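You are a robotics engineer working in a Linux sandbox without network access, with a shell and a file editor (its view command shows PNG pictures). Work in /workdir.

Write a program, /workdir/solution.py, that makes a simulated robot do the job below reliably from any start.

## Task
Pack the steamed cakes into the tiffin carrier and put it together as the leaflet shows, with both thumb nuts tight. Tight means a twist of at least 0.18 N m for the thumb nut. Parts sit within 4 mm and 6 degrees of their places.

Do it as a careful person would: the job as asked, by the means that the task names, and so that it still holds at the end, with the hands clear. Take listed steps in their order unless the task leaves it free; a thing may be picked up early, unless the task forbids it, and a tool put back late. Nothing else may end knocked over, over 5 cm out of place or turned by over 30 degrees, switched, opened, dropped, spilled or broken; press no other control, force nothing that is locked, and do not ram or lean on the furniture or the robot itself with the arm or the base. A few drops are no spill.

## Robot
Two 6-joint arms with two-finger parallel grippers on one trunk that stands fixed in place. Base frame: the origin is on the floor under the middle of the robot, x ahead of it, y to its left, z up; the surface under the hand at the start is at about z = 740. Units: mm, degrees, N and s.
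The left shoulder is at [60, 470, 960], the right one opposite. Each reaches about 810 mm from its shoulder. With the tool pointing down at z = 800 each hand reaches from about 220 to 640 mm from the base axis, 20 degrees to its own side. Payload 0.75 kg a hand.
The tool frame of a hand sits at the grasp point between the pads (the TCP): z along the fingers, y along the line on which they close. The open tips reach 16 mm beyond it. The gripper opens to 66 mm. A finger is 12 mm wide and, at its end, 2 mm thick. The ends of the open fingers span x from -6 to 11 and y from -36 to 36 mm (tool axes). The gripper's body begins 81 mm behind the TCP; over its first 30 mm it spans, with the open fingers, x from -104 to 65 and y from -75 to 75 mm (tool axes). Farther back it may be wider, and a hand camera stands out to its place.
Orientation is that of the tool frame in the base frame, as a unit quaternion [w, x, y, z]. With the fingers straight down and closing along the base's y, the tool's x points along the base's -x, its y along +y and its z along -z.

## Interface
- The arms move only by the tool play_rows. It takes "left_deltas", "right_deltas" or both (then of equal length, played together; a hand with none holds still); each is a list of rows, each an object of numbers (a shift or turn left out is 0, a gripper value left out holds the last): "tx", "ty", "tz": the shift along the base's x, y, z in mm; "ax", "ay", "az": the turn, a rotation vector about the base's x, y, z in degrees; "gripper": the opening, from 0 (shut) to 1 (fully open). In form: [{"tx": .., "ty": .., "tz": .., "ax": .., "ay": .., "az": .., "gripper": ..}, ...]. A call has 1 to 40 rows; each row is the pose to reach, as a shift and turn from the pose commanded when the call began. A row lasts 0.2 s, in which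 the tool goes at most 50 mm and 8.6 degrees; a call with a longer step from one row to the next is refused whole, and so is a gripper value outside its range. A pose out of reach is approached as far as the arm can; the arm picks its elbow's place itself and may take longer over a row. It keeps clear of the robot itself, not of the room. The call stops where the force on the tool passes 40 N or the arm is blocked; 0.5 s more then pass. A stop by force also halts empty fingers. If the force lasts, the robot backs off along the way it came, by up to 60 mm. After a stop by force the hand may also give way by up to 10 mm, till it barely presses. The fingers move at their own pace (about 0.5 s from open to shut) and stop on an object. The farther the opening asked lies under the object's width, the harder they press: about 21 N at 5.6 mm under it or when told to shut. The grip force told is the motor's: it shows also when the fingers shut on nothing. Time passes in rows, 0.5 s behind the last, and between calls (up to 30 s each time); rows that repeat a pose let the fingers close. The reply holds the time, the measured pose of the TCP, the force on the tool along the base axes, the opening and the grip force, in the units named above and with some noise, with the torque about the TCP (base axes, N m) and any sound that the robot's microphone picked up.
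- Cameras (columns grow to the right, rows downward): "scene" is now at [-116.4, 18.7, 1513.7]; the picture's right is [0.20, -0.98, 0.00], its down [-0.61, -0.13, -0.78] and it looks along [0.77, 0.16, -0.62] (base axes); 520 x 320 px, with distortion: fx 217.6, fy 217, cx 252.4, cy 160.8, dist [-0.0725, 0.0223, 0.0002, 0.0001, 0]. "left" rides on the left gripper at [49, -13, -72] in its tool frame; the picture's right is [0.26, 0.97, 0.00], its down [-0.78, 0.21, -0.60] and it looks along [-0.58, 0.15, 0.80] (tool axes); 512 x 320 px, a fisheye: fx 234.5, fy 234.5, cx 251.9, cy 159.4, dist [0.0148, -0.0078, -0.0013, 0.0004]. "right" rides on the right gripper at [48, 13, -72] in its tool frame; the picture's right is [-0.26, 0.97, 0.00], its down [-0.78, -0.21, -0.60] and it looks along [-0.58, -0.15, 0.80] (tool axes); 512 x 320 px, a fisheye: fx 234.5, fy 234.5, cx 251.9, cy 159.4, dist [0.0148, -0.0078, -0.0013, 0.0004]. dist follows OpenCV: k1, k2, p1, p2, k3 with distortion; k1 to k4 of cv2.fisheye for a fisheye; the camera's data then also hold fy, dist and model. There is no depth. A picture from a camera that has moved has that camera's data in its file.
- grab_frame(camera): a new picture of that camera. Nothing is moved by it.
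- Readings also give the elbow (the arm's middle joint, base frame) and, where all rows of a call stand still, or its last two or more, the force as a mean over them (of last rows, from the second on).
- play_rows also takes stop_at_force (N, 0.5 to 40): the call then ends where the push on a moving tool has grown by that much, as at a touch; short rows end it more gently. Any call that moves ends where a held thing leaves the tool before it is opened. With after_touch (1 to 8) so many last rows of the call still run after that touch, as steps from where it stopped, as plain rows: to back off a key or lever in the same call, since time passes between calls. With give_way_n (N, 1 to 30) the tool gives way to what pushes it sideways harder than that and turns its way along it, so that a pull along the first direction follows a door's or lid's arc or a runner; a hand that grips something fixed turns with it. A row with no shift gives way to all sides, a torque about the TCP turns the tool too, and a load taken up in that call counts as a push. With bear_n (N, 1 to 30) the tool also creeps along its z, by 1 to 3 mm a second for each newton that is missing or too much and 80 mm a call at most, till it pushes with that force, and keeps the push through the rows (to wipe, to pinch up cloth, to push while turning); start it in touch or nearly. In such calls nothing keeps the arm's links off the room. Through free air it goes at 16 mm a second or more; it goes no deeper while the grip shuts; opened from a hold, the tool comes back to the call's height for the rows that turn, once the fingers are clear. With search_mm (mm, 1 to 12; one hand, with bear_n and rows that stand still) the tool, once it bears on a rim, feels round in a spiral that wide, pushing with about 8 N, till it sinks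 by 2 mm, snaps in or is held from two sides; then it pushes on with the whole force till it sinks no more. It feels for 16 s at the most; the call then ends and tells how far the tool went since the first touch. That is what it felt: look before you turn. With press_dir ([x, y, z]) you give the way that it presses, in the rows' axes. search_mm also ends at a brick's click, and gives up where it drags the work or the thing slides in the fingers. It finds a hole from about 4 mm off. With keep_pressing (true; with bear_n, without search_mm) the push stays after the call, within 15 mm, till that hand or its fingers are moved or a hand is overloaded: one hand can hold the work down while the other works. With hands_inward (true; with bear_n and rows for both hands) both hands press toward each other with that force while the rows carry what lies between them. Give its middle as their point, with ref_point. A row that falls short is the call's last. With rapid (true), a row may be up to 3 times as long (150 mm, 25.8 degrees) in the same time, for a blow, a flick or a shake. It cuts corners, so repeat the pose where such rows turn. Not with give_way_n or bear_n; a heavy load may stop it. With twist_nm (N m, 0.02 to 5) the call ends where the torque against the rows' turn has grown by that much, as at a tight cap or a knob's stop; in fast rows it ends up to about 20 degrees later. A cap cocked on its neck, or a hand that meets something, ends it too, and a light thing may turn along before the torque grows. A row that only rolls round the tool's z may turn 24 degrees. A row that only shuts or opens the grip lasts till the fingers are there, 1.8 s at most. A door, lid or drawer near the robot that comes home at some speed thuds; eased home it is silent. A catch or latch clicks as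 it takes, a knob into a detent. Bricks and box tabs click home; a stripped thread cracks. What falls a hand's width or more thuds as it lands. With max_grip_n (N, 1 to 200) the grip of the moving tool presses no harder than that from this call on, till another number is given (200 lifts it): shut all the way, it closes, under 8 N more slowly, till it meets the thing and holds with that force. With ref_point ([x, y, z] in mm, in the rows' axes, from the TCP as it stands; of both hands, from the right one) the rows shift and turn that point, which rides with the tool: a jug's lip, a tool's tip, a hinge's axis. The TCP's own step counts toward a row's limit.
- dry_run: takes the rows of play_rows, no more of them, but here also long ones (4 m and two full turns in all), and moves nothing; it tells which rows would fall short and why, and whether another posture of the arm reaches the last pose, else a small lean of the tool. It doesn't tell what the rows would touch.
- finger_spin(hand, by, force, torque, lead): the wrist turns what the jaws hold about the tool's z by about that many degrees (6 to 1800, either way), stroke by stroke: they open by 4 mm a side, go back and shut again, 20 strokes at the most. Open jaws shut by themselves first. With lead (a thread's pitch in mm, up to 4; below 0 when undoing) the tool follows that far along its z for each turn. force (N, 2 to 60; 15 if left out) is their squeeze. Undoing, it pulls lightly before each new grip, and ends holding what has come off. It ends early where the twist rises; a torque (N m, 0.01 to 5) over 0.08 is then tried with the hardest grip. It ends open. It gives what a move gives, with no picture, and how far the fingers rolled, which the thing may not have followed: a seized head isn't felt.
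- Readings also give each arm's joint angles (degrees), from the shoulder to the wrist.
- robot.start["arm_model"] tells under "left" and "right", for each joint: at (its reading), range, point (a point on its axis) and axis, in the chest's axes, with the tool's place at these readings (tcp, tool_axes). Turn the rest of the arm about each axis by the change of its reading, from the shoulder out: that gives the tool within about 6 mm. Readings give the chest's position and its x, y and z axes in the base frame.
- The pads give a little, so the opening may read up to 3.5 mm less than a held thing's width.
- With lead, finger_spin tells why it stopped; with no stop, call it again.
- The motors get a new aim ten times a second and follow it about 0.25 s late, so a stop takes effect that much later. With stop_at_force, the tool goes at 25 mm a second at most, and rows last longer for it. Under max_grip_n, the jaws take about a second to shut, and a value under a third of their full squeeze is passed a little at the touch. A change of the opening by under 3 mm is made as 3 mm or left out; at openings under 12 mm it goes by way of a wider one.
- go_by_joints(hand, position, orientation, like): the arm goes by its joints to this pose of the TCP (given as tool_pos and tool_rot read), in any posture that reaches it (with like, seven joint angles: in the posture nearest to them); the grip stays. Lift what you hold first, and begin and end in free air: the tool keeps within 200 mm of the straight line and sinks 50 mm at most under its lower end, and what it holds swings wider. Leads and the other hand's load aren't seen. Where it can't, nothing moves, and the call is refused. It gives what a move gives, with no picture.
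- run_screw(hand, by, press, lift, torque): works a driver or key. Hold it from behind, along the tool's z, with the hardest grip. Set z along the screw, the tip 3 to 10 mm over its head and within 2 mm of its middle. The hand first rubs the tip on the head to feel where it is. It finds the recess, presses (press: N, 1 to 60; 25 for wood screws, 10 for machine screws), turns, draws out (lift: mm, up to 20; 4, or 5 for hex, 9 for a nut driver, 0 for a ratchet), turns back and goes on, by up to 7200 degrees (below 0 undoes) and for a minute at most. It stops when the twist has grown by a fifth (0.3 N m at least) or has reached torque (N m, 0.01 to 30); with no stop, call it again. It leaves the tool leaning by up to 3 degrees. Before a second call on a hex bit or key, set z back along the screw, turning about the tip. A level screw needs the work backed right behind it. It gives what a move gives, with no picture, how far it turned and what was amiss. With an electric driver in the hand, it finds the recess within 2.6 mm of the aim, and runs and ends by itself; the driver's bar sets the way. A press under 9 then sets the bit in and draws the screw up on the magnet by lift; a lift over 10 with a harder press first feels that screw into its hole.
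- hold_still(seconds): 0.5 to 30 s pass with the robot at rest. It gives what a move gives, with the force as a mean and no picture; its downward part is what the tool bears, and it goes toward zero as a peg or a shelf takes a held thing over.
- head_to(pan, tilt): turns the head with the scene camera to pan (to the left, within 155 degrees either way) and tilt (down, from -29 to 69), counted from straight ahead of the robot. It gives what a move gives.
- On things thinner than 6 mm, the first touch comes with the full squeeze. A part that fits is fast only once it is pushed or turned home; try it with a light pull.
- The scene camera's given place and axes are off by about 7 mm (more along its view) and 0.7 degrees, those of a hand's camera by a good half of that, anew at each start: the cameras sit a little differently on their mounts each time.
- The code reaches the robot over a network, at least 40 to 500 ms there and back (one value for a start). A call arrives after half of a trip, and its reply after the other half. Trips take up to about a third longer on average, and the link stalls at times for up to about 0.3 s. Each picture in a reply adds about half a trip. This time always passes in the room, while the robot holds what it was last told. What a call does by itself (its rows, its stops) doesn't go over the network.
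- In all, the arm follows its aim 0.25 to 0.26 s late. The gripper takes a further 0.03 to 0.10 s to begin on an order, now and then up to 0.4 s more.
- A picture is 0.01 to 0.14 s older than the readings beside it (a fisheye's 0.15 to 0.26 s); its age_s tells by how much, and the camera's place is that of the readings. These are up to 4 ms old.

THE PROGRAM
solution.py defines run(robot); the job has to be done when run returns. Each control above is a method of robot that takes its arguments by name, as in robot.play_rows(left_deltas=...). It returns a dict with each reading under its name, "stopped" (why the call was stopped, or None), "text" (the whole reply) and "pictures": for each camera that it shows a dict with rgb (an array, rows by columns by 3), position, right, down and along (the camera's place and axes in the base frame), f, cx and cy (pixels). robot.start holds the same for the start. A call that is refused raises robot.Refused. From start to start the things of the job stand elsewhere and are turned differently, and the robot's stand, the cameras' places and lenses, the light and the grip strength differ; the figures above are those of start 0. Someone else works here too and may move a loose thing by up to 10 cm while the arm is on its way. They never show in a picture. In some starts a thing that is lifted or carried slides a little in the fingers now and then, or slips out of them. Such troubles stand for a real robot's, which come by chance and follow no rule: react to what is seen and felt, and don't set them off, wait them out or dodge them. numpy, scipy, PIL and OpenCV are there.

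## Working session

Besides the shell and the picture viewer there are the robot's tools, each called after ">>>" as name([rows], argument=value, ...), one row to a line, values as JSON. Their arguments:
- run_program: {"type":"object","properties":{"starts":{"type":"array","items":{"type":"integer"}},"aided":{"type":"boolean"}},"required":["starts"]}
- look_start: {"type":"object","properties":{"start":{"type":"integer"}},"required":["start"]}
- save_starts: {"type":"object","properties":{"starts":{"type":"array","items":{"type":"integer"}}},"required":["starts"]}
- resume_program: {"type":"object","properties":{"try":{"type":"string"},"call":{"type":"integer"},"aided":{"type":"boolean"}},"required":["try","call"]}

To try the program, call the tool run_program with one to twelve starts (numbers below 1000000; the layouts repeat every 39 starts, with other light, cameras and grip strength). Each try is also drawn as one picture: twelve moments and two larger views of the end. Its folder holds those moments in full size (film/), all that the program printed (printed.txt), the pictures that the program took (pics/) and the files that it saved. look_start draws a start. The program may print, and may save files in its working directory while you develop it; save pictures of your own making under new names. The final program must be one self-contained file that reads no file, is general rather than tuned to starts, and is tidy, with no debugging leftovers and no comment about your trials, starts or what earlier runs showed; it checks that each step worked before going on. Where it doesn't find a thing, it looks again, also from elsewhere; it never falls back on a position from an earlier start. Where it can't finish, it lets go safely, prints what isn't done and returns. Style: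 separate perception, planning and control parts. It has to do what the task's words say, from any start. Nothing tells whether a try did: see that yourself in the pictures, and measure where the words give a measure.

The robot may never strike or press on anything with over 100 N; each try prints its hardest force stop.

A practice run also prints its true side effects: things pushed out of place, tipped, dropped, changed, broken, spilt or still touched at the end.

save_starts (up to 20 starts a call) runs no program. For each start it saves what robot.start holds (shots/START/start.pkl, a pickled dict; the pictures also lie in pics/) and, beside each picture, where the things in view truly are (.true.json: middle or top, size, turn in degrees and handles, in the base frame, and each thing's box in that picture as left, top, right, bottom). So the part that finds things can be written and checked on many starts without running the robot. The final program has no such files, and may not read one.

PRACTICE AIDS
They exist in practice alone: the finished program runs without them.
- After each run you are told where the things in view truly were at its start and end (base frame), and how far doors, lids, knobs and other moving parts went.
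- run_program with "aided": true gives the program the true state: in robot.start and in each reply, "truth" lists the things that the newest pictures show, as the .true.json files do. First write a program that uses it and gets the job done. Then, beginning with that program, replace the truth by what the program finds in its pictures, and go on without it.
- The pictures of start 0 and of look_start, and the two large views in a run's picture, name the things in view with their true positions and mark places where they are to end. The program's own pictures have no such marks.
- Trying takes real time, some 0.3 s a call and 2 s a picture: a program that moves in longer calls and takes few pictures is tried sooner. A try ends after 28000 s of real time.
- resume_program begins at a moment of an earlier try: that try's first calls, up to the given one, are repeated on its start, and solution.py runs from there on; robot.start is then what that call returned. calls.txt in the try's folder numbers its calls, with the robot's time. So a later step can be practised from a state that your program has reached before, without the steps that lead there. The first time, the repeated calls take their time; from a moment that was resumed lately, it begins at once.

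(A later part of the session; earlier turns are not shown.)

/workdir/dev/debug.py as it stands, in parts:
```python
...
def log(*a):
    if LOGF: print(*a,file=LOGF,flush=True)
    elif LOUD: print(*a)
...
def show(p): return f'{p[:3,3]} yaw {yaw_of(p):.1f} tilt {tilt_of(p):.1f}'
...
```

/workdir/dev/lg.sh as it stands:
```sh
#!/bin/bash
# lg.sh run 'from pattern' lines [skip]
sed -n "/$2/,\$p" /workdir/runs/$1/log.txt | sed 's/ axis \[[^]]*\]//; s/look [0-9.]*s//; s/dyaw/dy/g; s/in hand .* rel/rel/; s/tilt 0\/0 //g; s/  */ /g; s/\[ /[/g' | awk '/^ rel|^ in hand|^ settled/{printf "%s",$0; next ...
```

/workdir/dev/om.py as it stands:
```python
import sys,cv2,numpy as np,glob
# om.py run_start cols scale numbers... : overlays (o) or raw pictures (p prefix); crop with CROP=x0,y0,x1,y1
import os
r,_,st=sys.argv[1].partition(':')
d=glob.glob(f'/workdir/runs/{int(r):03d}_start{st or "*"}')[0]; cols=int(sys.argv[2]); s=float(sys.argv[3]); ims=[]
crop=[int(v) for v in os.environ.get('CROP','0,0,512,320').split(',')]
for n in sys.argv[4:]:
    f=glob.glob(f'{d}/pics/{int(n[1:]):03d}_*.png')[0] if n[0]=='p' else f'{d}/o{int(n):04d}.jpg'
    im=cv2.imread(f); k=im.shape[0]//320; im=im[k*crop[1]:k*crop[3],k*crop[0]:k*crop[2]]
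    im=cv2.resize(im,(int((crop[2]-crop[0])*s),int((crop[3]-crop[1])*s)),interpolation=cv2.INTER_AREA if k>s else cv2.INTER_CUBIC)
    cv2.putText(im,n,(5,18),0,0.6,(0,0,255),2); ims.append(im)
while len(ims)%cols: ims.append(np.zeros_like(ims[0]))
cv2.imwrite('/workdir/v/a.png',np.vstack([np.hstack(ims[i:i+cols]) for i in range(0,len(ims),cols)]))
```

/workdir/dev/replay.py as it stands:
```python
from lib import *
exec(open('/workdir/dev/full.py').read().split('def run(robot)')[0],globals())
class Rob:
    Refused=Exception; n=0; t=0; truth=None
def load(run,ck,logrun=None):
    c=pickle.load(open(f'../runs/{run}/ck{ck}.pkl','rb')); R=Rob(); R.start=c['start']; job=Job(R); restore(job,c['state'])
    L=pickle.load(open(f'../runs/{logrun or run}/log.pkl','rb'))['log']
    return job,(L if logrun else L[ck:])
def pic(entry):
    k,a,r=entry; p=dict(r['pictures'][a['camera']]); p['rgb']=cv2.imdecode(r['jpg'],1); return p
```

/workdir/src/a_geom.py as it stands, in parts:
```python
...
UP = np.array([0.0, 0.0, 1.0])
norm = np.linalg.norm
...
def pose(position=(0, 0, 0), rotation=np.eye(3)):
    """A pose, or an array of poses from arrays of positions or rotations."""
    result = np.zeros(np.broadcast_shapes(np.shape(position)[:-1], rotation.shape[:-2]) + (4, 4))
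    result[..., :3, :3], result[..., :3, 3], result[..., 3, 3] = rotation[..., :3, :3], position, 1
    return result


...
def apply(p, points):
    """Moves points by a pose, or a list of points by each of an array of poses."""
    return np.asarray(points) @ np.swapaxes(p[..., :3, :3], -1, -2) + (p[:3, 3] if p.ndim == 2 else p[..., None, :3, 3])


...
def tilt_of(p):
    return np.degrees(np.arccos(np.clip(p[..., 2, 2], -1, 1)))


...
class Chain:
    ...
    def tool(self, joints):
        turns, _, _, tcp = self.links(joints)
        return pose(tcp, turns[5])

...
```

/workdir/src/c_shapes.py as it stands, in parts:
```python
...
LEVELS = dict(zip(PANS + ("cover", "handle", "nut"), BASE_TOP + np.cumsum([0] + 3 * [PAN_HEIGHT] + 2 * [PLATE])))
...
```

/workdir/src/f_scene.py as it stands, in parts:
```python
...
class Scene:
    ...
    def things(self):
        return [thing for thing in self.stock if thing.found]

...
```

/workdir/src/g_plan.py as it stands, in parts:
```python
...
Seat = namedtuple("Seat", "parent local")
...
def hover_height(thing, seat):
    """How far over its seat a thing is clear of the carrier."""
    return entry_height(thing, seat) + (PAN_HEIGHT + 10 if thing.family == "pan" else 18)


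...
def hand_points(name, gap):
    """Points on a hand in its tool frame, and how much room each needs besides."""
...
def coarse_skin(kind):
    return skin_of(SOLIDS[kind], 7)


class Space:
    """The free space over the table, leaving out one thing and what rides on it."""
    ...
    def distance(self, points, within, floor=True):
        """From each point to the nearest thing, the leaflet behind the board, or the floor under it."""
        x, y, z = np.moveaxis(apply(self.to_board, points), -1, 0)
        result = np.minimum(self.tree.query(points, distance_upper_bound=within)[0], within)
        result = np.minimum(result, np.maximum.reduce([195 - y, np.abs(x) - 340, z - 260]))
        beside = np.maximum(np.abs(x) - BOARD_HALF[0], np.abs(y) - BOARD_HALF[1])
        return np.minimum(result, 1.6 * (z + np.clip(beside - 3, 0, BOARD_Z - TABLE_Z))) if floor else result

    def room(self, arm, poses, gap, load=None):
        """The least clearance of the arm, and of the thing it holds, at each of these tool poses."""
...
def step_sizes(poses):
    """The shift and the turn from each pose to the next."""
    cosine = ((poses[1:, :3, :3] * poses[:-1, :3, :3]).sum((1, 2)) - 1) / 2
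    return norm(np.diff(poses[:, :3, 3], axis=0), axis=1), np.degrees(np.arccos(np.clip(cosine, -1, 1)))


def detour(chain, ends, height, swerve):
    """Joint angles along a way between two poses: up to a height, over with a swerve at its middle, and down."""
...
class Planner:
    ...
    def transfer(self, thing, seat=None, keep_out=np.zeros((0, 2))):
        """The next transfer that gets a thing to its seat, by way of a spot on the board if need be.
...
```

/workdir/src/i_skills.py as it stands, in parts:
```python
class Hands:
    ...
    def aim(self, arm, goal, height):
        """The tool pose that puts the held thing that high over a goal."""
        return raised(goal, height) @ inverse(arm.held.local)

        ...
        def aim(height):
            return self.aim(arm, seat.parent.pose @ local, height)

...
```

```bash
cd /workdir; f(){ dev/lg.sh $1 "$2" $3 $4 | sed 's/true\[[^]]*\]//g; s/ dy -*[0-9]*//g; s/BAD.*\])\?  *rel/rel/; s/ t=[0-9]*//; s/  */ /g' | cut -c1-175; }; f 021_start19 '== put the green pan' 26 2; echo; W=200 dev/lg.sh 021_start5 '== screw a thumb' 200 | awk '/-- fit/{n++} n==2' | head -22 | sed 's/true\[[^]]*\]//g; s/ dy -*[0-9]*//g; s/ t=[0-9]*//; s/  */ /g'; ls runs/021_start19/ck*.pkl | sed 's/.*ck//' | sort -n | head -8; cat src/a_geom.py | sed -n 1,110p
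```

```text
 [34] green pan 671 0.80 ; settled [-0.7 -0.3 0. 0.2 0.1 -0.1]
 TAKE green pan True gap 4.2
 [38] green pan 559 0.83 tilt 1/0; BAD [('board', 52, 0.38)] in hand [-19.8 59.5 36.8] gap 4.2
 PLAN green pan [587.1 558.4 774.6] yaw -15.9 tilt 0.6 left held -> seat [541.6 203.8 765. ] yaw 76.4 tilt 0.0 cost 1.5 lean 29>30 (0.0s)
 -- fit [38]
PRINT Trying again: there is no clear way for the left arm.
 PLAN green pan [588.3 558.6 775.2] yaw -16.0 tilt 0.7 left held -> seat [541.6 203.8 765. ] yaw 76.4 tilt 0.0 cost 1.5 lean 29>30 (0.0s)
 -- fit [39]
 [42] frame 107 0.84 ; green pan 582 0.88 tilt 4/4; rel [0.7 1.7 199.7] yaw -179.6 tilt 4.0 F [-2.6, 3.1, -3.5]
 [44] frame 125 0.86 ; green pan 587 0.88 ; rel [-1.1 1.7 147.9] yaw -179.6 tilt 0.1 F [-1.9, 0.9, -0.8] settled [-0.7 0.2 -1.5 0.3 0.1 -0.1]
 [48] frame 133 0.92 ; green pan 580 0.87 ; rel [1. 0.6 133. ] yaw -179.6 tilt 0.1 F [-2.9, 3.5, -2.0]
 [50] frame 137 0.87 ; green pan 582 0.52 tilt 1/3; rel [1.6 2.4 124.7] yaw -180.0 tilt 1.1 F [-0.2, -0.7, 3.0]
 [52] frame 131 0.89 ; green pan 588 0.85 tilt 1/1; rel [0.8 1.2 132.2] yaw -179.2 tilt 0.9 F [-1.0, 2.5, -4.0] settled [0.7 0.2 -0.1 -0.1 -0.3 0. ]
 [56] frame 133 0.86 ; green pan 595 0.86 tilt 0/1; rel [0.8 1.4 134.4] yaw -179.6 tilt 0.3 F [1.3, -0.9, -1.0]
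 [58] frame 139 0.92 ; green pan 603 0.88 tilt 4/3; rel [1.1 5.1 126.1] yaw -179.8 tilt 3.6 F [-2.1, 0.5, 3.4]
 [60] frame 131 0.88 ; green pan 597 0.87 tilt 1/1; rel [0.3 3.1 130.4] yaw -179.7 tilt 1.4 F [-1.1, 2.4, -3.2] settled [0.6 -0.4 -0.8 0.1 -0.2 0.2]
 [63] frame 134 0.90 ; green pan 601 0.87 ; rel [1. 1. 132.] yaw -179.7 tilt 0.1 F [4.5, -1.0, -2.5]
 [65] frame 136 0.90 ; green pan 604 0.86 tilt 2/2; rel [1.3 2.6 125.9] yaw -179.6 tilt 1.6 F [2.7, 0.9, 1.3]
 [67] frame 139 0.87 ; green pan 600 0.85 tilt 1/1; rel [0.9 2.3 135. ] yaw -179.1 tilt 1.3 F [3.9, -1.6, -1.2] settled [0.9 1. 0.9 -0.1 -0.2 0.2]
 [71] frame 133 0.82 ; green pan 602 0.86 ; rel [1.1 0.9 133.6] yaw -179.5 tilt 0.3 F [0.4, 2.9, -1.3]
 [73] frame 138 0.91 ; green pan 634 0.86 tilt 4/4; rel [1.3 5.8 126.6] yaw -179.6 tilt 4.4 F [-4.1, 4.3, 2.2]
 [75] frame 134 0.86 ; green pan 615 0.86 tilt 2/2; rel [0.9 3.2 130.3] yaw -179.5 tilt 1.5 F [5.3, -2.3, -2.5] settled [0.7 0.7 -0.4 0.1 -0.2 0.3]
 [79] frame 132 0.91 ; green pan 614 0.86 tilt 0/1; rel [0.9 0.7 132.7] yaw 180.0 tilt 0.2 F [-1.1, 2.3, -3.6]
 [81] frame 139 0.92 ; green pan 615 0.86 tilt 1/1; rel [1.2 2.4 126. ] yaw 179.9 tilt 1.1 F [-4.1, 5.3, -0.1]
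 [83] frame 144 0.82 ; green pan 613 0.86 tilt 1/1; rel [1.3 2.9 136.5] yaw -179.8 tilt 0.8 F [3.5, 1.7, -3.0] settled [0.1 0.4 0.6 -0.1 0. 0.1]
 [86] frame 129 0.91 ; green pan 616 0.88 ; rel [1.2 -0.9 132.9] yaw -179.8 tilt 0.0 F [-1.3, 3.5, -2.8]

 -- fit [457]
 [459] frame 217 0.88 ; nut 57 0.91 tilt 0/1; rel [75.9 -0.8 204.7] yaw -9.8 tilt 0.3 F [7.5, -3.2, 1.9]
 [461] frame 222 0.86 ; nut 57 0.93 tilt 0/0; rel [75.5 -2.5 195.3] yaw -9.7 tilt 0.3 F [-6.5, 2.9, -3.0] settled [0.2 0.1 -1.9 0.1 0.2 0.2]
 [465] frame 201 0.94 ; nut 58 0.90 tilt 1/1; rel [76.1 1. 187.3] yaw -10.1 tilt 0.9 F [-2.1, 1.4, 2.3]
 [467] frame 204 0.91 ; nut 56 0.91 tilt 1/1; rel [75.7 -0. 194.9] yaw -10.0 tilt 0.9 F [-1.5, 0.3, -1.9] settled [0.9 -0.4 -1.6 -0.1 -0.1 -0. ]
 [471] frame 199 0.86 ; nut 58 0.88 tilt 1/0; rel [76.7 -0.6 186.5] yaw -10.1 tilt 0.5 F [-4.1, 1.6, -0.9]
 [473] frame 213 0.87 ; nut 56 0.91 tilt 0/0; rel [76.8 -0.9 195.9] yaw -10.1 tilt 0.5 F [-4.1, 0.4, -0.6] settled [0.6 -0.3 -0.2 0. 0.2 -0.1]
 [476] frame 193 0.87 ; nut 58 0.88 tilt 1/1; rel [76.6 1.1 187.2] yaw -10.1 tilt 0.7 F [6.0, -2.5, 6.7]
 [478] frame 206 0.90 ; nut 57 0.95 tilt 0/0; rel [76.5 -0.2 191. ] yaw -10.1 tilt 0.4 F [-0.3, 0.4, -1.7] settled [-0.6 -0.2 0.1 -0. 0.2 -0. ]
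 [481] frame 176 0.88 ; nut 58 0.88 tilt 1/1; rel [76.7 1.7 187.1] yaw -9.9 tilt 0.8 F [8.1, -3.3, 7.0]
 [483] frame 207 0.89 ; nut 56 0.96 tilt 1/0; rel [76.3 0.8 195. ] yaw -9.9 tilt 0.5 F [-7.3, 2.7, -3.2] settled [0.4 0. 1.9 -0.3 -0.4 0.1]
 [485] frame 205 0.91 ; nut 57 0.88 tilt 1/0; rel [76. 1. 187.] yaw -9.9 tilt 0.6 F [0.8, -0.8, 2.8]
 [487] frame 210 0.92 ; nut 57 0.93 tilt 0/0; rel [75.2 -1.1 191.5] yaw -9.9 tilt 0.1 F [-2.4, 1.0, -2.1] settled [1.9 -0.1 2.2 -0.3 -0.7 0.1]
 [491] frame 205 0.91 ; nut 57 0.86 tilt 1/0; rel [75.6 0.4 187.3] yaw -9.9 tilt 0.6 F [-1.1, 1.3, 0.7]
 [493] frame 207 0.87 ; nut 57 0.93 tilt 0/0; rel [75.4 -0.4 194.4] yaw -9.8 tilt 0.3 F [1.7, -1.5, -1.4] settled [-0.5 1.9 -1.5 0.1 0.3 0.2]
 [497] frame 206 0.88 ; nut 57 0.84 tilt 0/0; rel [75.6 -0.8 187.2] yaw -9.9 tilt 0.5 F [-0.4, 1.4, 2.7]
 [499] frame 204 0.91 ; nut 57 0.93 tilt 0/0; BAD [('board', 98, 0.26)] rel [76. -1.3 194.1] yaw -9.7 tilt 0.1 F [0.0, -0.1, -1.4] settled [-0.4 -0.3 0.9 -0.1 0.
 [503] frame 209 0.84 ; nut 57 0.86 tilt 1/0; rel [75.4 -0.6 186.9] yaw -10.2 tilt 0.6 F [8.5, -3.2, 5.8]
 [505] frame 209 0.89 ; nut 57 0.95 tilt 1/0; rel [74.7 -1.4 194.4] yaw -10.0 tilt 0.7 F [3.5, -1.3, -0.2] settled [1.9 0.6 -0.6 0. -0.2 0.1]
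 [509] frame 207 0.83 ; nut 57 0.84 tilt 0/0; rel [77.1 -0.6 182.3] yaw -9.9 tilt 0.1 F [0.0, 0.4, -0.9]
 THREADED settled [0.4 -0. 0.4 -0. -0.1 -0. ]
 -- __enter__ [511]
0.pkl
32.pkl
38.pkl
39.pkl
127.pkl
143.pkl
156.pkl
162.pkl
"""Packs six steamed cakes into a tiffin carrier and assembles it as its leaflet shows.

Units are mm, degrees, N and s; a pose is a 4 x 4 matrix in the robot's base frame.
The parts, in order: geometry, shapes, perception, planning, control, the job.
"""
import contextlib
import functools
import itertools
from collections import namedtuple

import cv2
import numpy as np
from scipy.spatial import ConvexHull, cKDTree
from scipy.spatial.transform import Rotation

# ======================================================================================
# Geometry
# ======================================================================================

UP = np.array([0.0, 0.0, 1.0])
norm = np.linalg.norm


def unit(v):
    v = np.asarray(v, float)
    return v / np.maximum(norm(v, axis=-1, keepdims=True), 1e-12)


def turn(vector):
    """Rotation matrix of a rotation vector."""
    return Rotation.from_rotvec(np.radians(vector)).as_matrix()


def turn_of(matrix):
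    """Rotation vector of a rotation matrix or pose."""
    return np.degrees(Rotation.from_matrix(matrix[:3, :3]).as_rotvec())


def about(axis, angle):
    """Rotation matrices about the x, y or z axis (0, 1 or 2), for one angle or an array of them."""
    c, s = np.cos(np.radians(angle)), np.sin(np.radians(angle))
    i, j = (axis + 1) % 3, (axis + 2) % 3
    result = np.zeros(np.shape(angle) + (3, 3))
    result[..., axis, axis] = 1
    result[..., i, i], result[..., i, j], result[..., j, i], result[..., j, j] = c, -s, s, c
    return result


def pose(position=(0, 0, 0), rotation=np.eye(3)):
    """A pose, or an array of poses from arrays of positions or rotations."""
    result = np.zeros(np.broadcast_shapes(np.shape(position)[:-1], rotation.shape[:-2]) + (4, 4))
    result[..., :3, :3], result[..., :3, 3], result[..., 3, 3] = rotation[..., :3, :3], position, 1
    return result


def flat_pose(x, y, z, yaw=0.0):
    return pose((x, y, z), about(2, yaw))


def inverse(p):
    return pose(-p[:3, :3].T @ p[:3, 3], p[:3, :3].T)


def apply(p, points):
    """Moves points by a pose, or a list of points by each of an array of poses."""
    return np.asarray(points) @ np.swapaxes(p[..., :3, :3], -1, -2) + (p[:3, 3] if p.ndim == 2 else p[..., None, :3, 3])


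def shifted(p, shift):
    return pose(p[..., :3, 3] + shift, p)


def raised(p, height):
    return shifted(p, np.multiply.outer(height, UP))


def moved(p, step):
    """The pose shifted by step[:3] and turned about its own origin by step[3:]."""
    return pose(p[:3, 3] + step[:3], turn(step[3:]) @ p[:3, :3])


def step_between(a, b):
    """The step that moves pose a to pose b."""
    return np.r_[b[:3, 3] - a[:3, 3], turn_of(b[:3, :3] @ a[:3, :3].T)]


def yaw_of(p):
    return np.degrees(np.arctan2(p[..., 1, 0], p[..., 0, 0]))


def tilt_of(p):
    return np.degrees(np.arccos(np.clip(p[..., 2, 2], -1, 1)))


def wrap(angle, period=360.0):
    return (angle + period / 2) % period - period / 2


def heading(angle):
    return about(2, angle)[..., 0]


def bearing(vector):
    return np.degrees(np.arctan2(vector[1], vector[0]))


def swing(a, b):
    """The smallest rotation that takes direction a to direction b."""
    axis = np.cross(a, b)
    return turn(unit(axis) * np.degrees(np.arctan2(norm(axis), np.dot(a, b))))
```

```bash
cd /workdir/dev; cat > t13.py <<'E'
from replay import *
DRAW=False
job,L=load('021_start19',38); sc=job.scene; arm=job.rig.left; thing=arm.held
seat=Seat(sc.frame,pose(LEVELS['green pan']*UP)); tr=job.planner.transfer(thing,seat)
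target=job.hands.aim(arm,tr.goal,hover_height(thing,seat))
print(show(arm.pose),show(target),arm.chain.joints(np.array([arm.pose,target])))
space, chain, ends = Space(sc, arm.held), arm.chain, np.array([arm.pose, target])
heights = np.arange(np.clip(ends[:, 2, 3].min(), 0, 1100), 1110, 30)
for sw in [(0, 0, 0), (-70, 0, 0), (-140, 0, 0), (-70, 0, 70), (-210, 0, 0), (-100, 100, 0), (-100, -100, 0)]:
    out=[]
    for h in heights:
        joints = detour(chain, ends, h, sw); poses = chain.tool(joints)
        room, (shifts, turns) = space.room(arm, poses, arm.gap, arm.held), step_sizes(poses)
        gone = np.r_[0, np.cumsum(shifts + turns)]
        wanted = np.minimum(np.minimum(room[0] + 0.08 * gone, room[-1] + 0.08 * (gone[-1] - gone)), 22) - 3
        k=(room-wanted).argmin(); out.append(f'{h:.0f}:{(room-wanted)[k]:.0f}@{k*100//len(room)}')
    print(sw,*out)
for t in sc.things[2:]: print(t.kind,show(t.pose))
E
OMP_NUM_THREADS=1 python3 t13.py; sed -n 110,175p ../src/a_geom.py
```

```text
[633.  596.5 816.2] yaw -50.9 tilt 150.6 [501.2 248.4 991. ] yaw 41.7 tilt 150.3 [[-21.6  51.5  60.1  31.8  63.1  94. ]
 [ 38.   22.1  77.8 -30.   75.4 -94.1]]
(0, 0, 0) 816:-64@35 846:-61@67 876:-60@69 906:-60@71 936:-60@72 966:-61@73 996:-56@77 1026:-40@71 1056:-27@49 1086:-19@26
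(-70, 0, 0) 816:-25@16 846:-27@26 876:-29@28 906:-24@34 936:-21@25 966:-26@27 996:-27@28 1026:-17@29 1056:-20@26 1086:-19@19
(-140, 0, 0) 816:-18@88 846:-18@89 876:-18@87 906:-19@13 936:-21@16 966:-23@18 996:-24@22 1026:-17@18 1056:-22@21 1086:-19@15
(-70, 0, 70) 816:-30@19 846:-25@22 876:-18@15 906:-20@20 936:-22@23 966:-25@27 996:-19@27 1026:-17@26 1056:-18@23 1086:-19@23
(-210, 0, 0) 816:-19@26 846:-18@87 876:-15@8 906:-17@10 936:-19@12 966:-23@17 996:-19@17 1026:-17@15 1056:-22@17 1086:-19@13
(-100, 100, 0) 816:-18@87 846:-18@82 876:-17@90 906:-13@91 936:-12@17 966:-14@20 996:-18@23 1026:-17@20 1056:-18@23 1086:-19@17
(-100, -100, 0) 816:-44@13 846:-46@17 876:-46@20 906:-37@24 936:-31@17 966:-33@20 996:-31@23 1026:-23@23 1056:-23@26 1086:-19@18
frame [541.6 203.8 749. ] yaw -103.6 tilt 0.0
cover [356.3   1.8 749. ] yaw 175.4 tilt 0.0
green pan [587.1 558.4 774.6] yaw -15.9 tilt 0.6
yellow pan [523.4 -33.5 749. ] yaw -90.0 tilt 0.0
pink pan [365.3 402.9 749. ] yaw -89.9 tilt 0.0
handle [385.3 184.9 749. ] yaw -90.1 tilt 0.0
green cake [ 430.3 -176.6  749. ] yaw 0.0 tilt 0.0
brown cake [443.8 550.4 749. ] yaw -0.0 tilt 0.0
pink cake [380.6 619.4 749. ] yaw -0.0 tilt 0.0
green cake [324.5 540.8 749. ] yaw -0.0 tilt 0.0
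brown cake [ 501.4 -219.7  749. ] yaw -0.0 tilt 0.0
pink cake [ 307.1 -190.4  749. ] yaw 0.0 tilt 0.0
nut [591.3 391.7 749. ] yaw 0.0 tilt 0.0
nut [290.1 118.5 753.6] yaw -88.4 tilt 44.9
    return turn(unit(axis) * np.degrees(np.arctan2(norm(axis), np.dot(a, b))))


def carry_matrix(lever):
    """Maps a small step of a body at one point to its step at a point that far off."""
    result = np.eye(6)
    result[:3, 3:] = np.radians(np.cross(lever, np.eye(3)))
    return result


def root_of(covariance):
    """Columns whose outer products sum to the covariance."""
    values, vectors = np.linalg.eigh(covariance)
    return (vectors * np.sqrt(np.abs(values)))[:, values > 1e-8]


class Chain:
    """Kinematics of one arm. Its joints: waist, shoulder, elbow, forearm roll, wrist and tool roll."""

    UPPER_ARM, FOREARM, HAND = np.array([59.55, 0.0, 300.0]), 300.0, 199.8
    LOW = np.array([-120, -60, 31, -120, 14, -168])
    HIGH = np.array([120, 66, 160, 120, 122, 168])

    def __init__(self, shoulder):
        self.shoulder = np.asarray(shoulder, float)
        self.sign = -np.sign(self.shoulder[1]) * np.array([1, 0, 0, 1, 0, 1]) + [0, 1, 1, 0, 1, 0]

    def links(self, joints):
        """The rotation after each joint, and the places of the elbow, the wrist and the TCP."""
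        angles = np.moveaxis(self.sign * joints, -1, 0)
        turns = list(itertools.accumulate(map(about, (2, 1, 1, 2, 1, 2), angles), np.matmul))
        elbow = self.shoulder + turns[1] @ self.UPPER_ARM
        wrist = elbow + self.FOREARM * turns[2][..., 2]
        return turns, elbow, wrist, wrist + self.HAND * turns[5][..., 2]

    def tool(self, joints):
        turns, _, _, tcp = self.links(joints)
        return pose(tcp, turns[5])

    def jacobian(self, joints):
        turns, elbow, wrist, tcp = self.links(joints)
        axes = self.sign[:, None] * [t[:, k] for t, k in zip(turns, (2, 1, 1, 2, 1, 2))]
        levers = tcp - [self.shoulder, self.shoulder, elbow, wrist, wrist, wrist]
        return np.hstack([np.radians(np.cross(axes, levers)), axes]).T

    def joints(self, tool):
        """Joint angles for one pose or an array of poses; the arm is straight for one out of reach."""
        x, y, z = np.moveaxis(tool[..., :3, 3] - self.HAND * tool[..., :3, 2] - self.shoulder, -1, 0)
        upper, kink = norm(self.UPPER_ARM), np.arctan2(self.UPPER_ARM[0], self.UPPER_ARM[2])
        bend = np.arccos(np.clip((x * x + y * y + z * z - upper ** 2 - self.FOREARM ** 2)
                                 / (2 * upper * self.FOREARM), -1, 1))
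        lift = np.arctan2(np.hypot(x, y), z) - np.arctan2(self.FOREARM * np.sin(bend),
                                                          upper + self.FOREARM * np.cos(bend))
        waist, shoulder, elbow = np.degrees([np.arctan2(y, x), lift - kink, bend + kink])
        rest = about(1, -shoulder - elbow) @ about(2, -waist) @ tool[..., :3, :3]
        wrist = np.degrees([np.arctan2(rest[..., 1, 2], rest[..., 0, 2]), np.arccos(np.clip(rest[..., 2, 2], -1, 1)),
                            np.arctan2(rest[..., 2, 1], -rest[..., 2, 0])])
        return np.stack([waist, shoulder, elbow, *wrist], -1) * self.sign

    def slack(self, joints):
        """How far each joint is from the nearer end of its working range."""
        return np.minimum(joints - self.LOW, self.HIGH - joints)
```

```bash
cd /workdir/dev; cat >> t13.py <<'E'
print('board',show(sc.board.pose))
for sw,h in (((-140,0,0),966),((-100,100,0),936),((-210,0,0),1026)):
    joints = detour(chain, ends, h, sw); poses = chain.tool(joints); room=space.room(arm, poses, arm.gap, arm.held)
    print(sw,h)
    for k in range(0,len(poses),6):
        pts,needs=hand_points(arm.name,round(arm.gap)); pan=apply(thing.local,coarse_skin(thing.kind))
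        d1=space.distance(apply(poses[k],pts),60)-needs; d2=space.distance(apply(poses[k],pan),60)
        print(k,show(poses[k]),f'room {room[k]:.0f} hand {d1.min():.0f}',apply(poses[k],pts[d1.argmin()]),f'pan {d2.min():.0f}',apply(poses[k],pan[d2.argmin()]),f'pantilt {tilt_of(poses[k]@thing.local):.0f}')
    break
E
OMP_NUM_THREADS=1 python3 t13.py | tail -16; python3 - <<'E'
import json,glob
for s in (19,0,8,27,16):
    for c in ('scene',):
        T=json.load(open(f'/workdir/shots/{s}/pics/000_{c}.true.json'))['things']
        print(s,[(t['name'],t['centre'],t.get('size'),t['yaw']) for t in T if 'leaf' in t['name'] or 'board' in t['name'] or 'instr' in t['name']])
E
```

```text
pink cake [ 307.1 -190.4  749. ] yaw 0.0 tilt 0.0
nut [591.3 391.7 749. ] yaw 0.0 tilt 0.0
nut [290.1 118.5 753.6] yaw -88.4 tilt 44.9
board [443.2 184.8 749. ] yaw -90.1 tilt 0.0
(-140, 0, 0) 966
0 [633.  596.5 816.2] yaw -50.9 tilt 150.6 room -1 hand 43 [644.9 571.2 900.4] pan -1 [639.2 523.2 808.3] pantilt 1
6 [633.  596.5 906.1] yaw -50.9 tilt 150.6 room -1 hand 43 [644.9 571.2 990.3] pan -1 [639.2 523.2 898.2] pantilt 1
12 [623.9 573.1 968.5] yaw -60.9 tilt 152.8 room -11 hand 29 [ 620.7  556.2 1041.8] pan -11 [650.4 513.8 969.9] pantilt 5
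18 [582.6 509.1 971.5] yaw -89.6 tilt 159.6 room 24 hand 31 [ 603.   504.5 1041.3] pan 46 [592.1 511.3 930.9] pantilt 17
24 [531.  459.2 968.3] yaw -118.1 tilt 165.9 room 24 hand 48 [ 586.9  468.8 1058.3] pan 60 [447.2 565.4 969.9] pantilt 27
30 [483.5 424.1 962.3] yaw -148.0 tilt 171.2 room 24 hand 56 [ 557.   473.3 1117.6] pan 60 [463.3 556.5 981.2] pantilt 33
36 [451.6 398.9 957.9] yaw -179.8 tilt 173.5 room 24 hand 56 [ 529.2  381.2 1117.9] pan 60 [500.8 518.7 997.1] pantilt 36
42 [440.2 376.3 958.4] yaw 148.0 tilt 170.9 room 24 hand 56 [ 490.   297.8 1111. ] pan 60 [ 542.4  446.  1013.1] pantilt 35
48 [447.8 349.6 964.5] yaw 117.1 tilt 165.8 room 24 hand 56 [ 446.2  232.8 1099.8] pan 52 [531.8 309.9 967.6] pantilt 29
54 [467.8 314.9 974.5] yaw 87.6 tilt 159.9 room 23 hand 56 [ 407.2  190.1 1087.2] pan 23 [555.2 283.3 957.7] pantilt 20
60 [491.2 272.1 985.7] yaw 57.6 tilt 153.6 room 11 hand 56 [ 379.1  166.9 1076.9] pan 11 [557.5 278.5 946.4] pantilt 7
19 [('black work board', [445.0, 185.0, 744.0], [840.0, 320.0, 9.0], -90.0)]
0 [('black work board', [495.0, 185.0, 744.0], [840.0, 320.0, 9.0], -90.0)]
8 [('black work board', [545.0, 85.0, 744.0], [840.0, 320.0, 9.0], -90.0)]
27 [('black work board', [445.0, 135.0, 744.0], [840.0, 320.0, 9.0], -90.0)]
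16 [('black work board', [545.0, 136.0, 744.0], [840.0, 320.0, 9.0], -93.0)]
```

```bash
cd /workdir; n=$(grep -n 'brown cake does not sit right' runs/021_start1/log.txt | head -1 | cut -d: -f1); sed -n "$((n-18)),$((n+34))p" runs/021_start1/log.txt | sed 's/ axis \[[^]]*\]//; s/look [0-9.]*s//; s/dyaw/dy/g; s/tilt 0\/0 //g; s/  */ /g; s/\[ /[/g' | grep -v settled | cut -c1-210; n=$(grep -n 'pink cake is not where' runs/021_start19/log.txt | head -1 | cut -d: -f1); sed -n "$((n-6)),$((n+4))p" runs/021_start19/log.txt | cut -c1-200
```

```text
 PLAN brown cake [418.6 73.8 749. ] yaw 60.0 tilt 0.0 left pick -> seat [568. 352.1 819.4] yaw -91.1 tilt 0.8 cost 4.3 lean 0>1 (0.7s)
 [452] t=733 brown cake 115 0.84 true[-5 0 0] tilt 0/0; 
 TAKE brown cake True gap 37.2
 [456] t=740 brown cake 125 0.63 true[-5 1 -1] tilt 1/0; 
 in hand [3.4 1.2 33. ] gap 36.4
 PLAN brown cake [419.7 75.3 777.2] yaw 14.9 tilt 0.9 left held -> seat [568. 352.2 819.3] yaw -91.1 tilt 0.6 cost 4.1 lean 0>1 (0.1s)
 -- fit [456]
 [458] t=747 frame 412 0.87 true[-5 1 0] dy 1; brown cake 118 0.44 true[-4 0 -1] tilt 0/1; 
 in hand [3.4 1.1 33. ] gap 36.4 rel [25. 1.5 135. ] yaw 0.6 tilt 0.5 F [2.5, -0.3, 0.2]
 [460] t=748 frame 455 0.84 true[-5 1 0] dy 1; brown cake 118 0.46 true[-4 0 -1] tilt 0/0; 
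 in hand [3.4 1.1 33. ] gap 36.4 rel [25.8 0.7 123.2] yaw 0.1 tilt 0.3 F [-0.6, 0.1, -1.1]
 [462] t=751 frame 498 0.67 true[-6 1 0] dy 1; brown cake 114 0.39 true[-5 0 -1] tilt 0/0; 
 in hand [3.4 1.1 33. ] gap 36.4 rel [26.5 2.4 82.7] yaw 0.4 tilt 0.4 F [3.8, 0.1, -0.8]
 [466] t=757 frame 545 0.74 true[-6 1 0] dy 1; brown cake 110 0.47 true[-5 1 1] tilt 1/0; 
 [468] t=760 frame 375 0.95 true[-6 1 0] dy 1; brown cake 93 0.49 true[-6 1 1] tilt 0/0; 
PRINT Trying again: the brown cake does not sit right.
 [470] t=762 BAD [('board', 152, 0.05), ('nut', 30, 0.23), ('nut', 26, 0.23)]
 FOUND handle [486.7 183.9 749. ] yaw -90.0 tilt 0.0 true[0 -1 0] dy 0
 [472] t=766 
 FOUND brown cake [561.6 349.6 826.8] yaw 28.4 tilt 8.9 true[-12 2 8] tilt 9/0
 PLAN brown cake [561.6 349.6 826.8] yaw 28.4 tilt 8.9 left pick -> seat [569.5 351.4 819.8] yaw -91.1 tilt 0.6 cost 7.7 lean 9>1 (0.5s)
 [474] t=772 brown cake 100 0.35 true[-12 1 8] tilt 9/0; 
PRINT Trying again: the brown cake is not where it was.
 [476] t=777 
 FOUND brown cake [562.9 355.3 824.5] yaw -28.9 tilt 10.3 true[-8 5 5] tilt 10/0
 PLAN brown cake [562.9 355.3 824.5] yaw -28.9 tilt 10.3 left pick -> seat [569. 351.6 819.5] yaw -101.1 tilt 0.3 cost 7.4 lean 12>11 (0.6s)
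 [478] t=780 brown cake 158 0.51 true[-7 2 5] tilt 10/0; BAD [('frame', 24, 0.42)]
 TAKE brown cake True gap 38.5
 [483] t=790 brown cake 118 0.36 true[-6 3 2] tilt 11/1; 
 in hand [7.2 1.8 31.4] gap 37.4
 PLAN brown cake [565.5 353.9 850.7] yaw -60.1 tilt 10.8 left held -> seat [568.8 352. 819.9] yaw -101.3 tilt 0.3 cost 3.2 lean 1>12 (0.1s)
 -- fit [483]
 [485] t=794 frame 409 0.85 true[-5 1 0] dy 1; brown cake 115 0.31 true[-4 3 2] tilt 1/10; 
 in hand [7.1 1.9 31.5] gap 37.4 rel [26.2 2. 134.5] yaw -9.4 tilt 0.7 F [4.0, 0.2, -1.1]
 [487] t=795 frame 436 0.75 true[-5 0 0] dy 1; brown cake 115 0.27 true[-5 3 2] tilt 0/10; 
 in hand [7.1 1.9 31.5] gap 37.4 rel [26.1 0.9 124.5] yaw -9.8 tilt 0.2 F [1.6, 0.2, -0.6]
 [489] t=798 frame 491 0.61 true[-5 1 0] dy 1; brown cake 124 0.21 true[-3 3 3] tilt 0/10; 
 in hand [7.1 1.9 31.5] gap 37.4 rel [27.4 0.6 83.5] yaw -10.0 tilt 0.3 F [-5.1, 0.5, -0.6]
 [493] t=804 frame 526 0.74 true[-5 0 0] dy 1; brown cake 125 0.53 true[-5 4 -2] tilt 4/13; 
 SITS brown cake off [-1.7 0.1 0.1] tilt 4.5 true[-5 4 -2] tilt 4/13
== put the pink pan on the frame [493] t=804
 PLAN pink pan [440. 544. 749.] yaw 179.7 tilt 0.0 left pick -> seat [568.7 378.1 865. ] yaw 88.6 tilt 0.0 cost 2.1 lean 30>30 (0.1s)
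 [496] t=815 pink pan 724 0.92 true[-7 0 0] dy -0; 
 TAKE pink pan True gap 3.4
 [500] t=821 pink pan 568 0.89 true[-6 0 1] tilt 2/1 dy -1; 
 in hand [-18.9 60.4 35.7] gap 3.4
  PLAN pink cake [381. 618. 749.] yaw 0.0 tilt 0.0 left pick -> seat [505.3 212.5 869.8] yaw 87.9 tilt 0.3 cost 4.1 lean 11>11 (0.4s)
  [407] t=698 look 0.6s pink cake inf 1.00 true[-4 -4  7] tilt 64/0; 
     FOUND pink cake [310.5 668.6 757.9] yaw 13.3 tilt 63.6 true[-4 -4  7] tilt 64/0
   TAKE pink cake False gap 60.2
  PLAN pink cake [310.5 668.6 757.9] yaw 13.3 tilt 63.6 left pick -> seat [505.2 212.8 869.7] yaw -82.1 tilt 0.2 cost 6.5 lean 42>22 (0.3s)
  [409] t=702 look 0.4s pink cake 148 0.36 true[-4 -4  7] tilt 64/0; 
PRINT Trying again: the pink cake is not where it was.
  [411] t=706 look 0.3s 
     FOUND pink cake [330.2 671.7 740. ] yaw -0.0 tilt 0.0 true[-2  0  0] tilt 0/0
  PLAN pink cake [330.2 671.7 740. ] yaw -0.0 tilt 0.0 left pick -> seat [505.  212.8 869.5] yaw 87.9 tilt 0.2 cost 3.7 lean 11>11 (0.3s)
  [413] t=710 look 0.1s pink cake 96 0.78 true[-3  1  0] tilt 0/0; 
```

```bash
cd /workdir/dev; python3 - <<'E'
import pickle,cv2,numpy as np,glob,os
for run in sorted(glob.glob('../runs/019_*')+glob.glob('../runs/021_*')):
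    L=pickle.load(open(run+'/log.pkl','rb'))['log']; last={}
    for i,(k,a,r) in enumerate(L):
        for x in r.get('truth') or []:
            if 'cake' in x['name'] and x['centre'][2] in range(780,895):
                T=[y for y in r['truth'] if y['name']==x['name'] and y['centre'][2] in range(780,895)]
                if len(T)==2: last[x['name'].split()[0]]=(i,[(y['centre'][2],y.get('tilt',0)) for y in T],round(np.linalg.norm(np.subtract(T[0]['centre'],T[1]['centre']))))
    print(os.path.basename(run),last)
E
python3 om.py 021:1 3 0.7 466 468 472 478 489 493
```

```text
019_start0 {'green': (941, [(788.0, 0), (788.0, 0)], 55), 'brown': (941, [(838.0, 0), (838.0, 0)], 52), 'pink': (941, [(888.0, 0), (888.0, 0)], 54)}
019_start13 {'green': (686, [(788.0, 0), (788.0, 0)], 54), 'brown': (686, [(838.0, 0), (838.0, 0)], 53), 'pink': (686, [(888.0, 0), (888.0, 0)], 55)}
019_start3 {'green': (660, [(788.0, 0), (788.0, 0)], 53), 'brown': (660, [(838.0, 0), (838.0, 0)], 52), 'pink': (660, [(888.0, 0), (888.0, 0)], 54)}
019_start8 {'green': (692, [(788.0, 0), (788.0, 0)], 52), 'brown': (262, [(838.0, 0), (838.0, 0)], 53), 'pink': (692, [(888.0, 0), (888.0, 0)], 54)}
021_start1 {'green': (1108, [(788.0, 0), (788.0, 0)], 53), 'brown': (1108, [(838.0, 0), (838.0, 0)], 54), 'pink': (1108, [(888.0, 0), (888.0, 0)], 54)}
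021_start14 {'green': (823, [(788.0, 0), (788.0, 0)], 55), 'brown': (823, [(838.0, 0), (838.0, 0)], 53), 'pink': (823, [(888.0, 0), (888.0, 0)], 55)}
021_start16 {}
021_start19 {'green': (3881, [(788.0, 0), (788.0, 0)], 53), 'brown': (3881, [(838.0, 0), (838.0, 0)], 53), 'pink': (3881, [(890.0, 1), (889.0, 1)], 57)}
021_start22 {'green': (642, [(788.0, 0), (788.0, 0)], 51), 'brown': (642, [(838.0, 0), (838.0, 0)], 55), 'pink': (642, [(888.0, 0), (888.0, 0)], 54)}
021_start27 {'green': (638, [(788.0, 0), (788.0, 0)], 54), 'brown': (638, [(838.0, 0), (838.0, 0)], 53), 'pink': (638, [(888.0, 0), (888.0, 0)], 56)}
021_start34 {'green': (183, [(788.0, 0), (788.0, 0)], 55)}
021_start5 {'green': (688, [(788.0, 0), (788.0, 0)], 54), 'brown': (688, [(838.0, 0), (838.0, 0)], 53), 'pink': (688, [(888.0, 0), (888.0, 0)], 53)}
```

View /workdir/v/a.png

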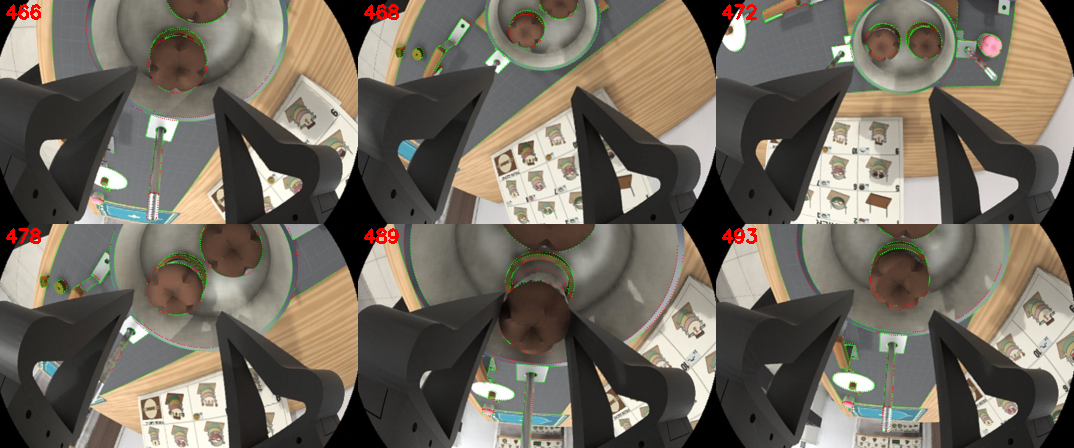

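```bash
cd /workdir/dev; CROP=170,0,350,150 python3 om.py 021:1 3 2.2 466 468 472 p466 p468 p472; for r in ../runs/019_* ../runs/021_*; do echo -n "${r:8} "; grep -B3 'SITS.*cake\|cake does not sit' $r/log.txt | grep ' look ' | grep cake | sed 's/.*; \([a-z]\)[a-z]* cake \([0-9]*\) \([0-9.]*\) .*/\1\3/' | tr '\n' ' '; echo -n " | "; grep 'SITS.*cake' $r/log.txt | sed 's/.*off \[\(.*\)\] tilt \([0-9.]*\) true.*/\1 \2/' | awk '{printf "%.1f/%.0f ", sqrt($1*$1+$2*$2+$3*$3),$4}'; echo; done
```

```text
019_start0 g0.85 g0.77 b0.88 b0.68 p0.72 p0.77  | 1.4/2 1.4/3 1.7/1 0.6/2 1.1/1 1.8/1 
019_start13 g0.79 g0.83 b0.76 b0.62 p0.80 p0.75  | 0.2/1 1.0/1 1.3/2 0.9/3 1.2/3 0.7/1 
019_start3 g0.79 g0.75 b0.78 b0.69 p0.76 p0.73  | 1.2/2 1.2/2 1.1/2 1.1/3 0.7/1 0.9/4 
019_start8 g0.82 g0.74 b0.78 b0.54 p0.72 p0.80  | 0.9/2 1.7/1 1.5/2 1.3/3 1.0/1 1.1/2 
021_start1 g0.70 g0.87 b0.72 b0.47 b0.49 b0.53 p0.67 p0.75  | 0.9/1 0.9/2 1.0/2 1.7/4 2.0/3 1.1/1 
021_start14 g0.73 g0.80 b0.80 b0.45 b0.63 p0.80 p0.64  | 1.1/1 0.9/3 1.7/2 0.4/2 1.0/1 0.8/1 
021_start16  | 
021_start19 g0.83 g0.74 b0.74 b0.51 p0.86 p0.78  | 0.7/3 0.8/3 1.3/1 0.8/1 1.3/1 0.4/1 
021_start22 g0.73 g0.74 b0.70 b0.53 p0.74 p0.81  | 0.5/1 1.3/1 1.4/2 0.8/2 1.2/3 0.3/1 
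021_start27 g0.80 g0.80 b0.84 b0.58 p0.76 p0.76  | 0.9/1 1.7/2 1.8/1 1.0/1 1.1/2 0.9/2 
021_start34 g0.92 g0.87  | 1.1/2 1.9/3 
021_start5 g0.83 g0.71 b0.62 b0.59 p0.75 p0.78  | 1.2/2 0.9/1 0.6/1 1.7/2 1.0/1 0.2/1 Traceback (most recent call last):
  File "/workdir/dev/om.py", line 8, in <module>
    f=glob.glob(f'{d}/pics/{int(n[1:]):03d}_*.png')[0] if n[0]=='p' else f'{d}/o{int(n):04d}.jpg'
      ~~~~~~~~~~~~~~~~~~~~~~~~~~~~~~~~~~~~~~~~~~~~~^^^
IndexError: list index out of range
```

View /workdir/v/a.png

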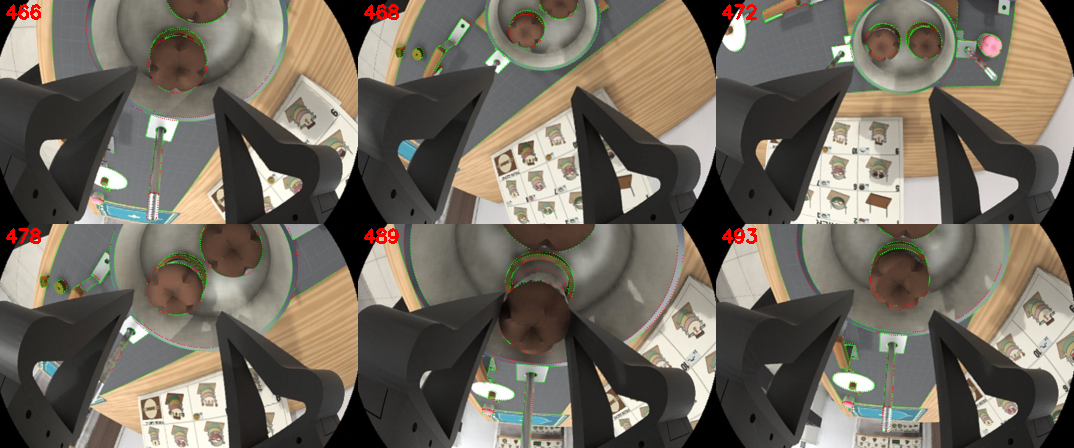

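```bash
cd /workdir/dev; python3 - <<'E'
import re
s=open('om.py').read()
s=s.replace("""    f=glob.glob(f'{d}/pics/{int(n[1:]):03d}_*.png')[0] if n[0]=='p' else f'{d}/o{int(n):04d}.jpg'
    im=cv2.imread(f); k""","""    if n[0]=='p':
        import pickle; L=globals().get('L') or pickle.load(open(d+'/log.pkl','rb'))['log']; im=cv2.imdecode(L[int(n[1:])-1-int(os.environ.get('OFF',0))][2]['jpg'],1)[...,::-1].copy()
    else: im=cv2.imread(f'{d}/o{int(n):04d}.jpg')
    k""")
open('om.py','w').write(s)
E
CROP=170,0,350,150 python3 om.py 021:1 3 2.2 466 468 472 p466 p468 p472
```

```text
(no output)
```

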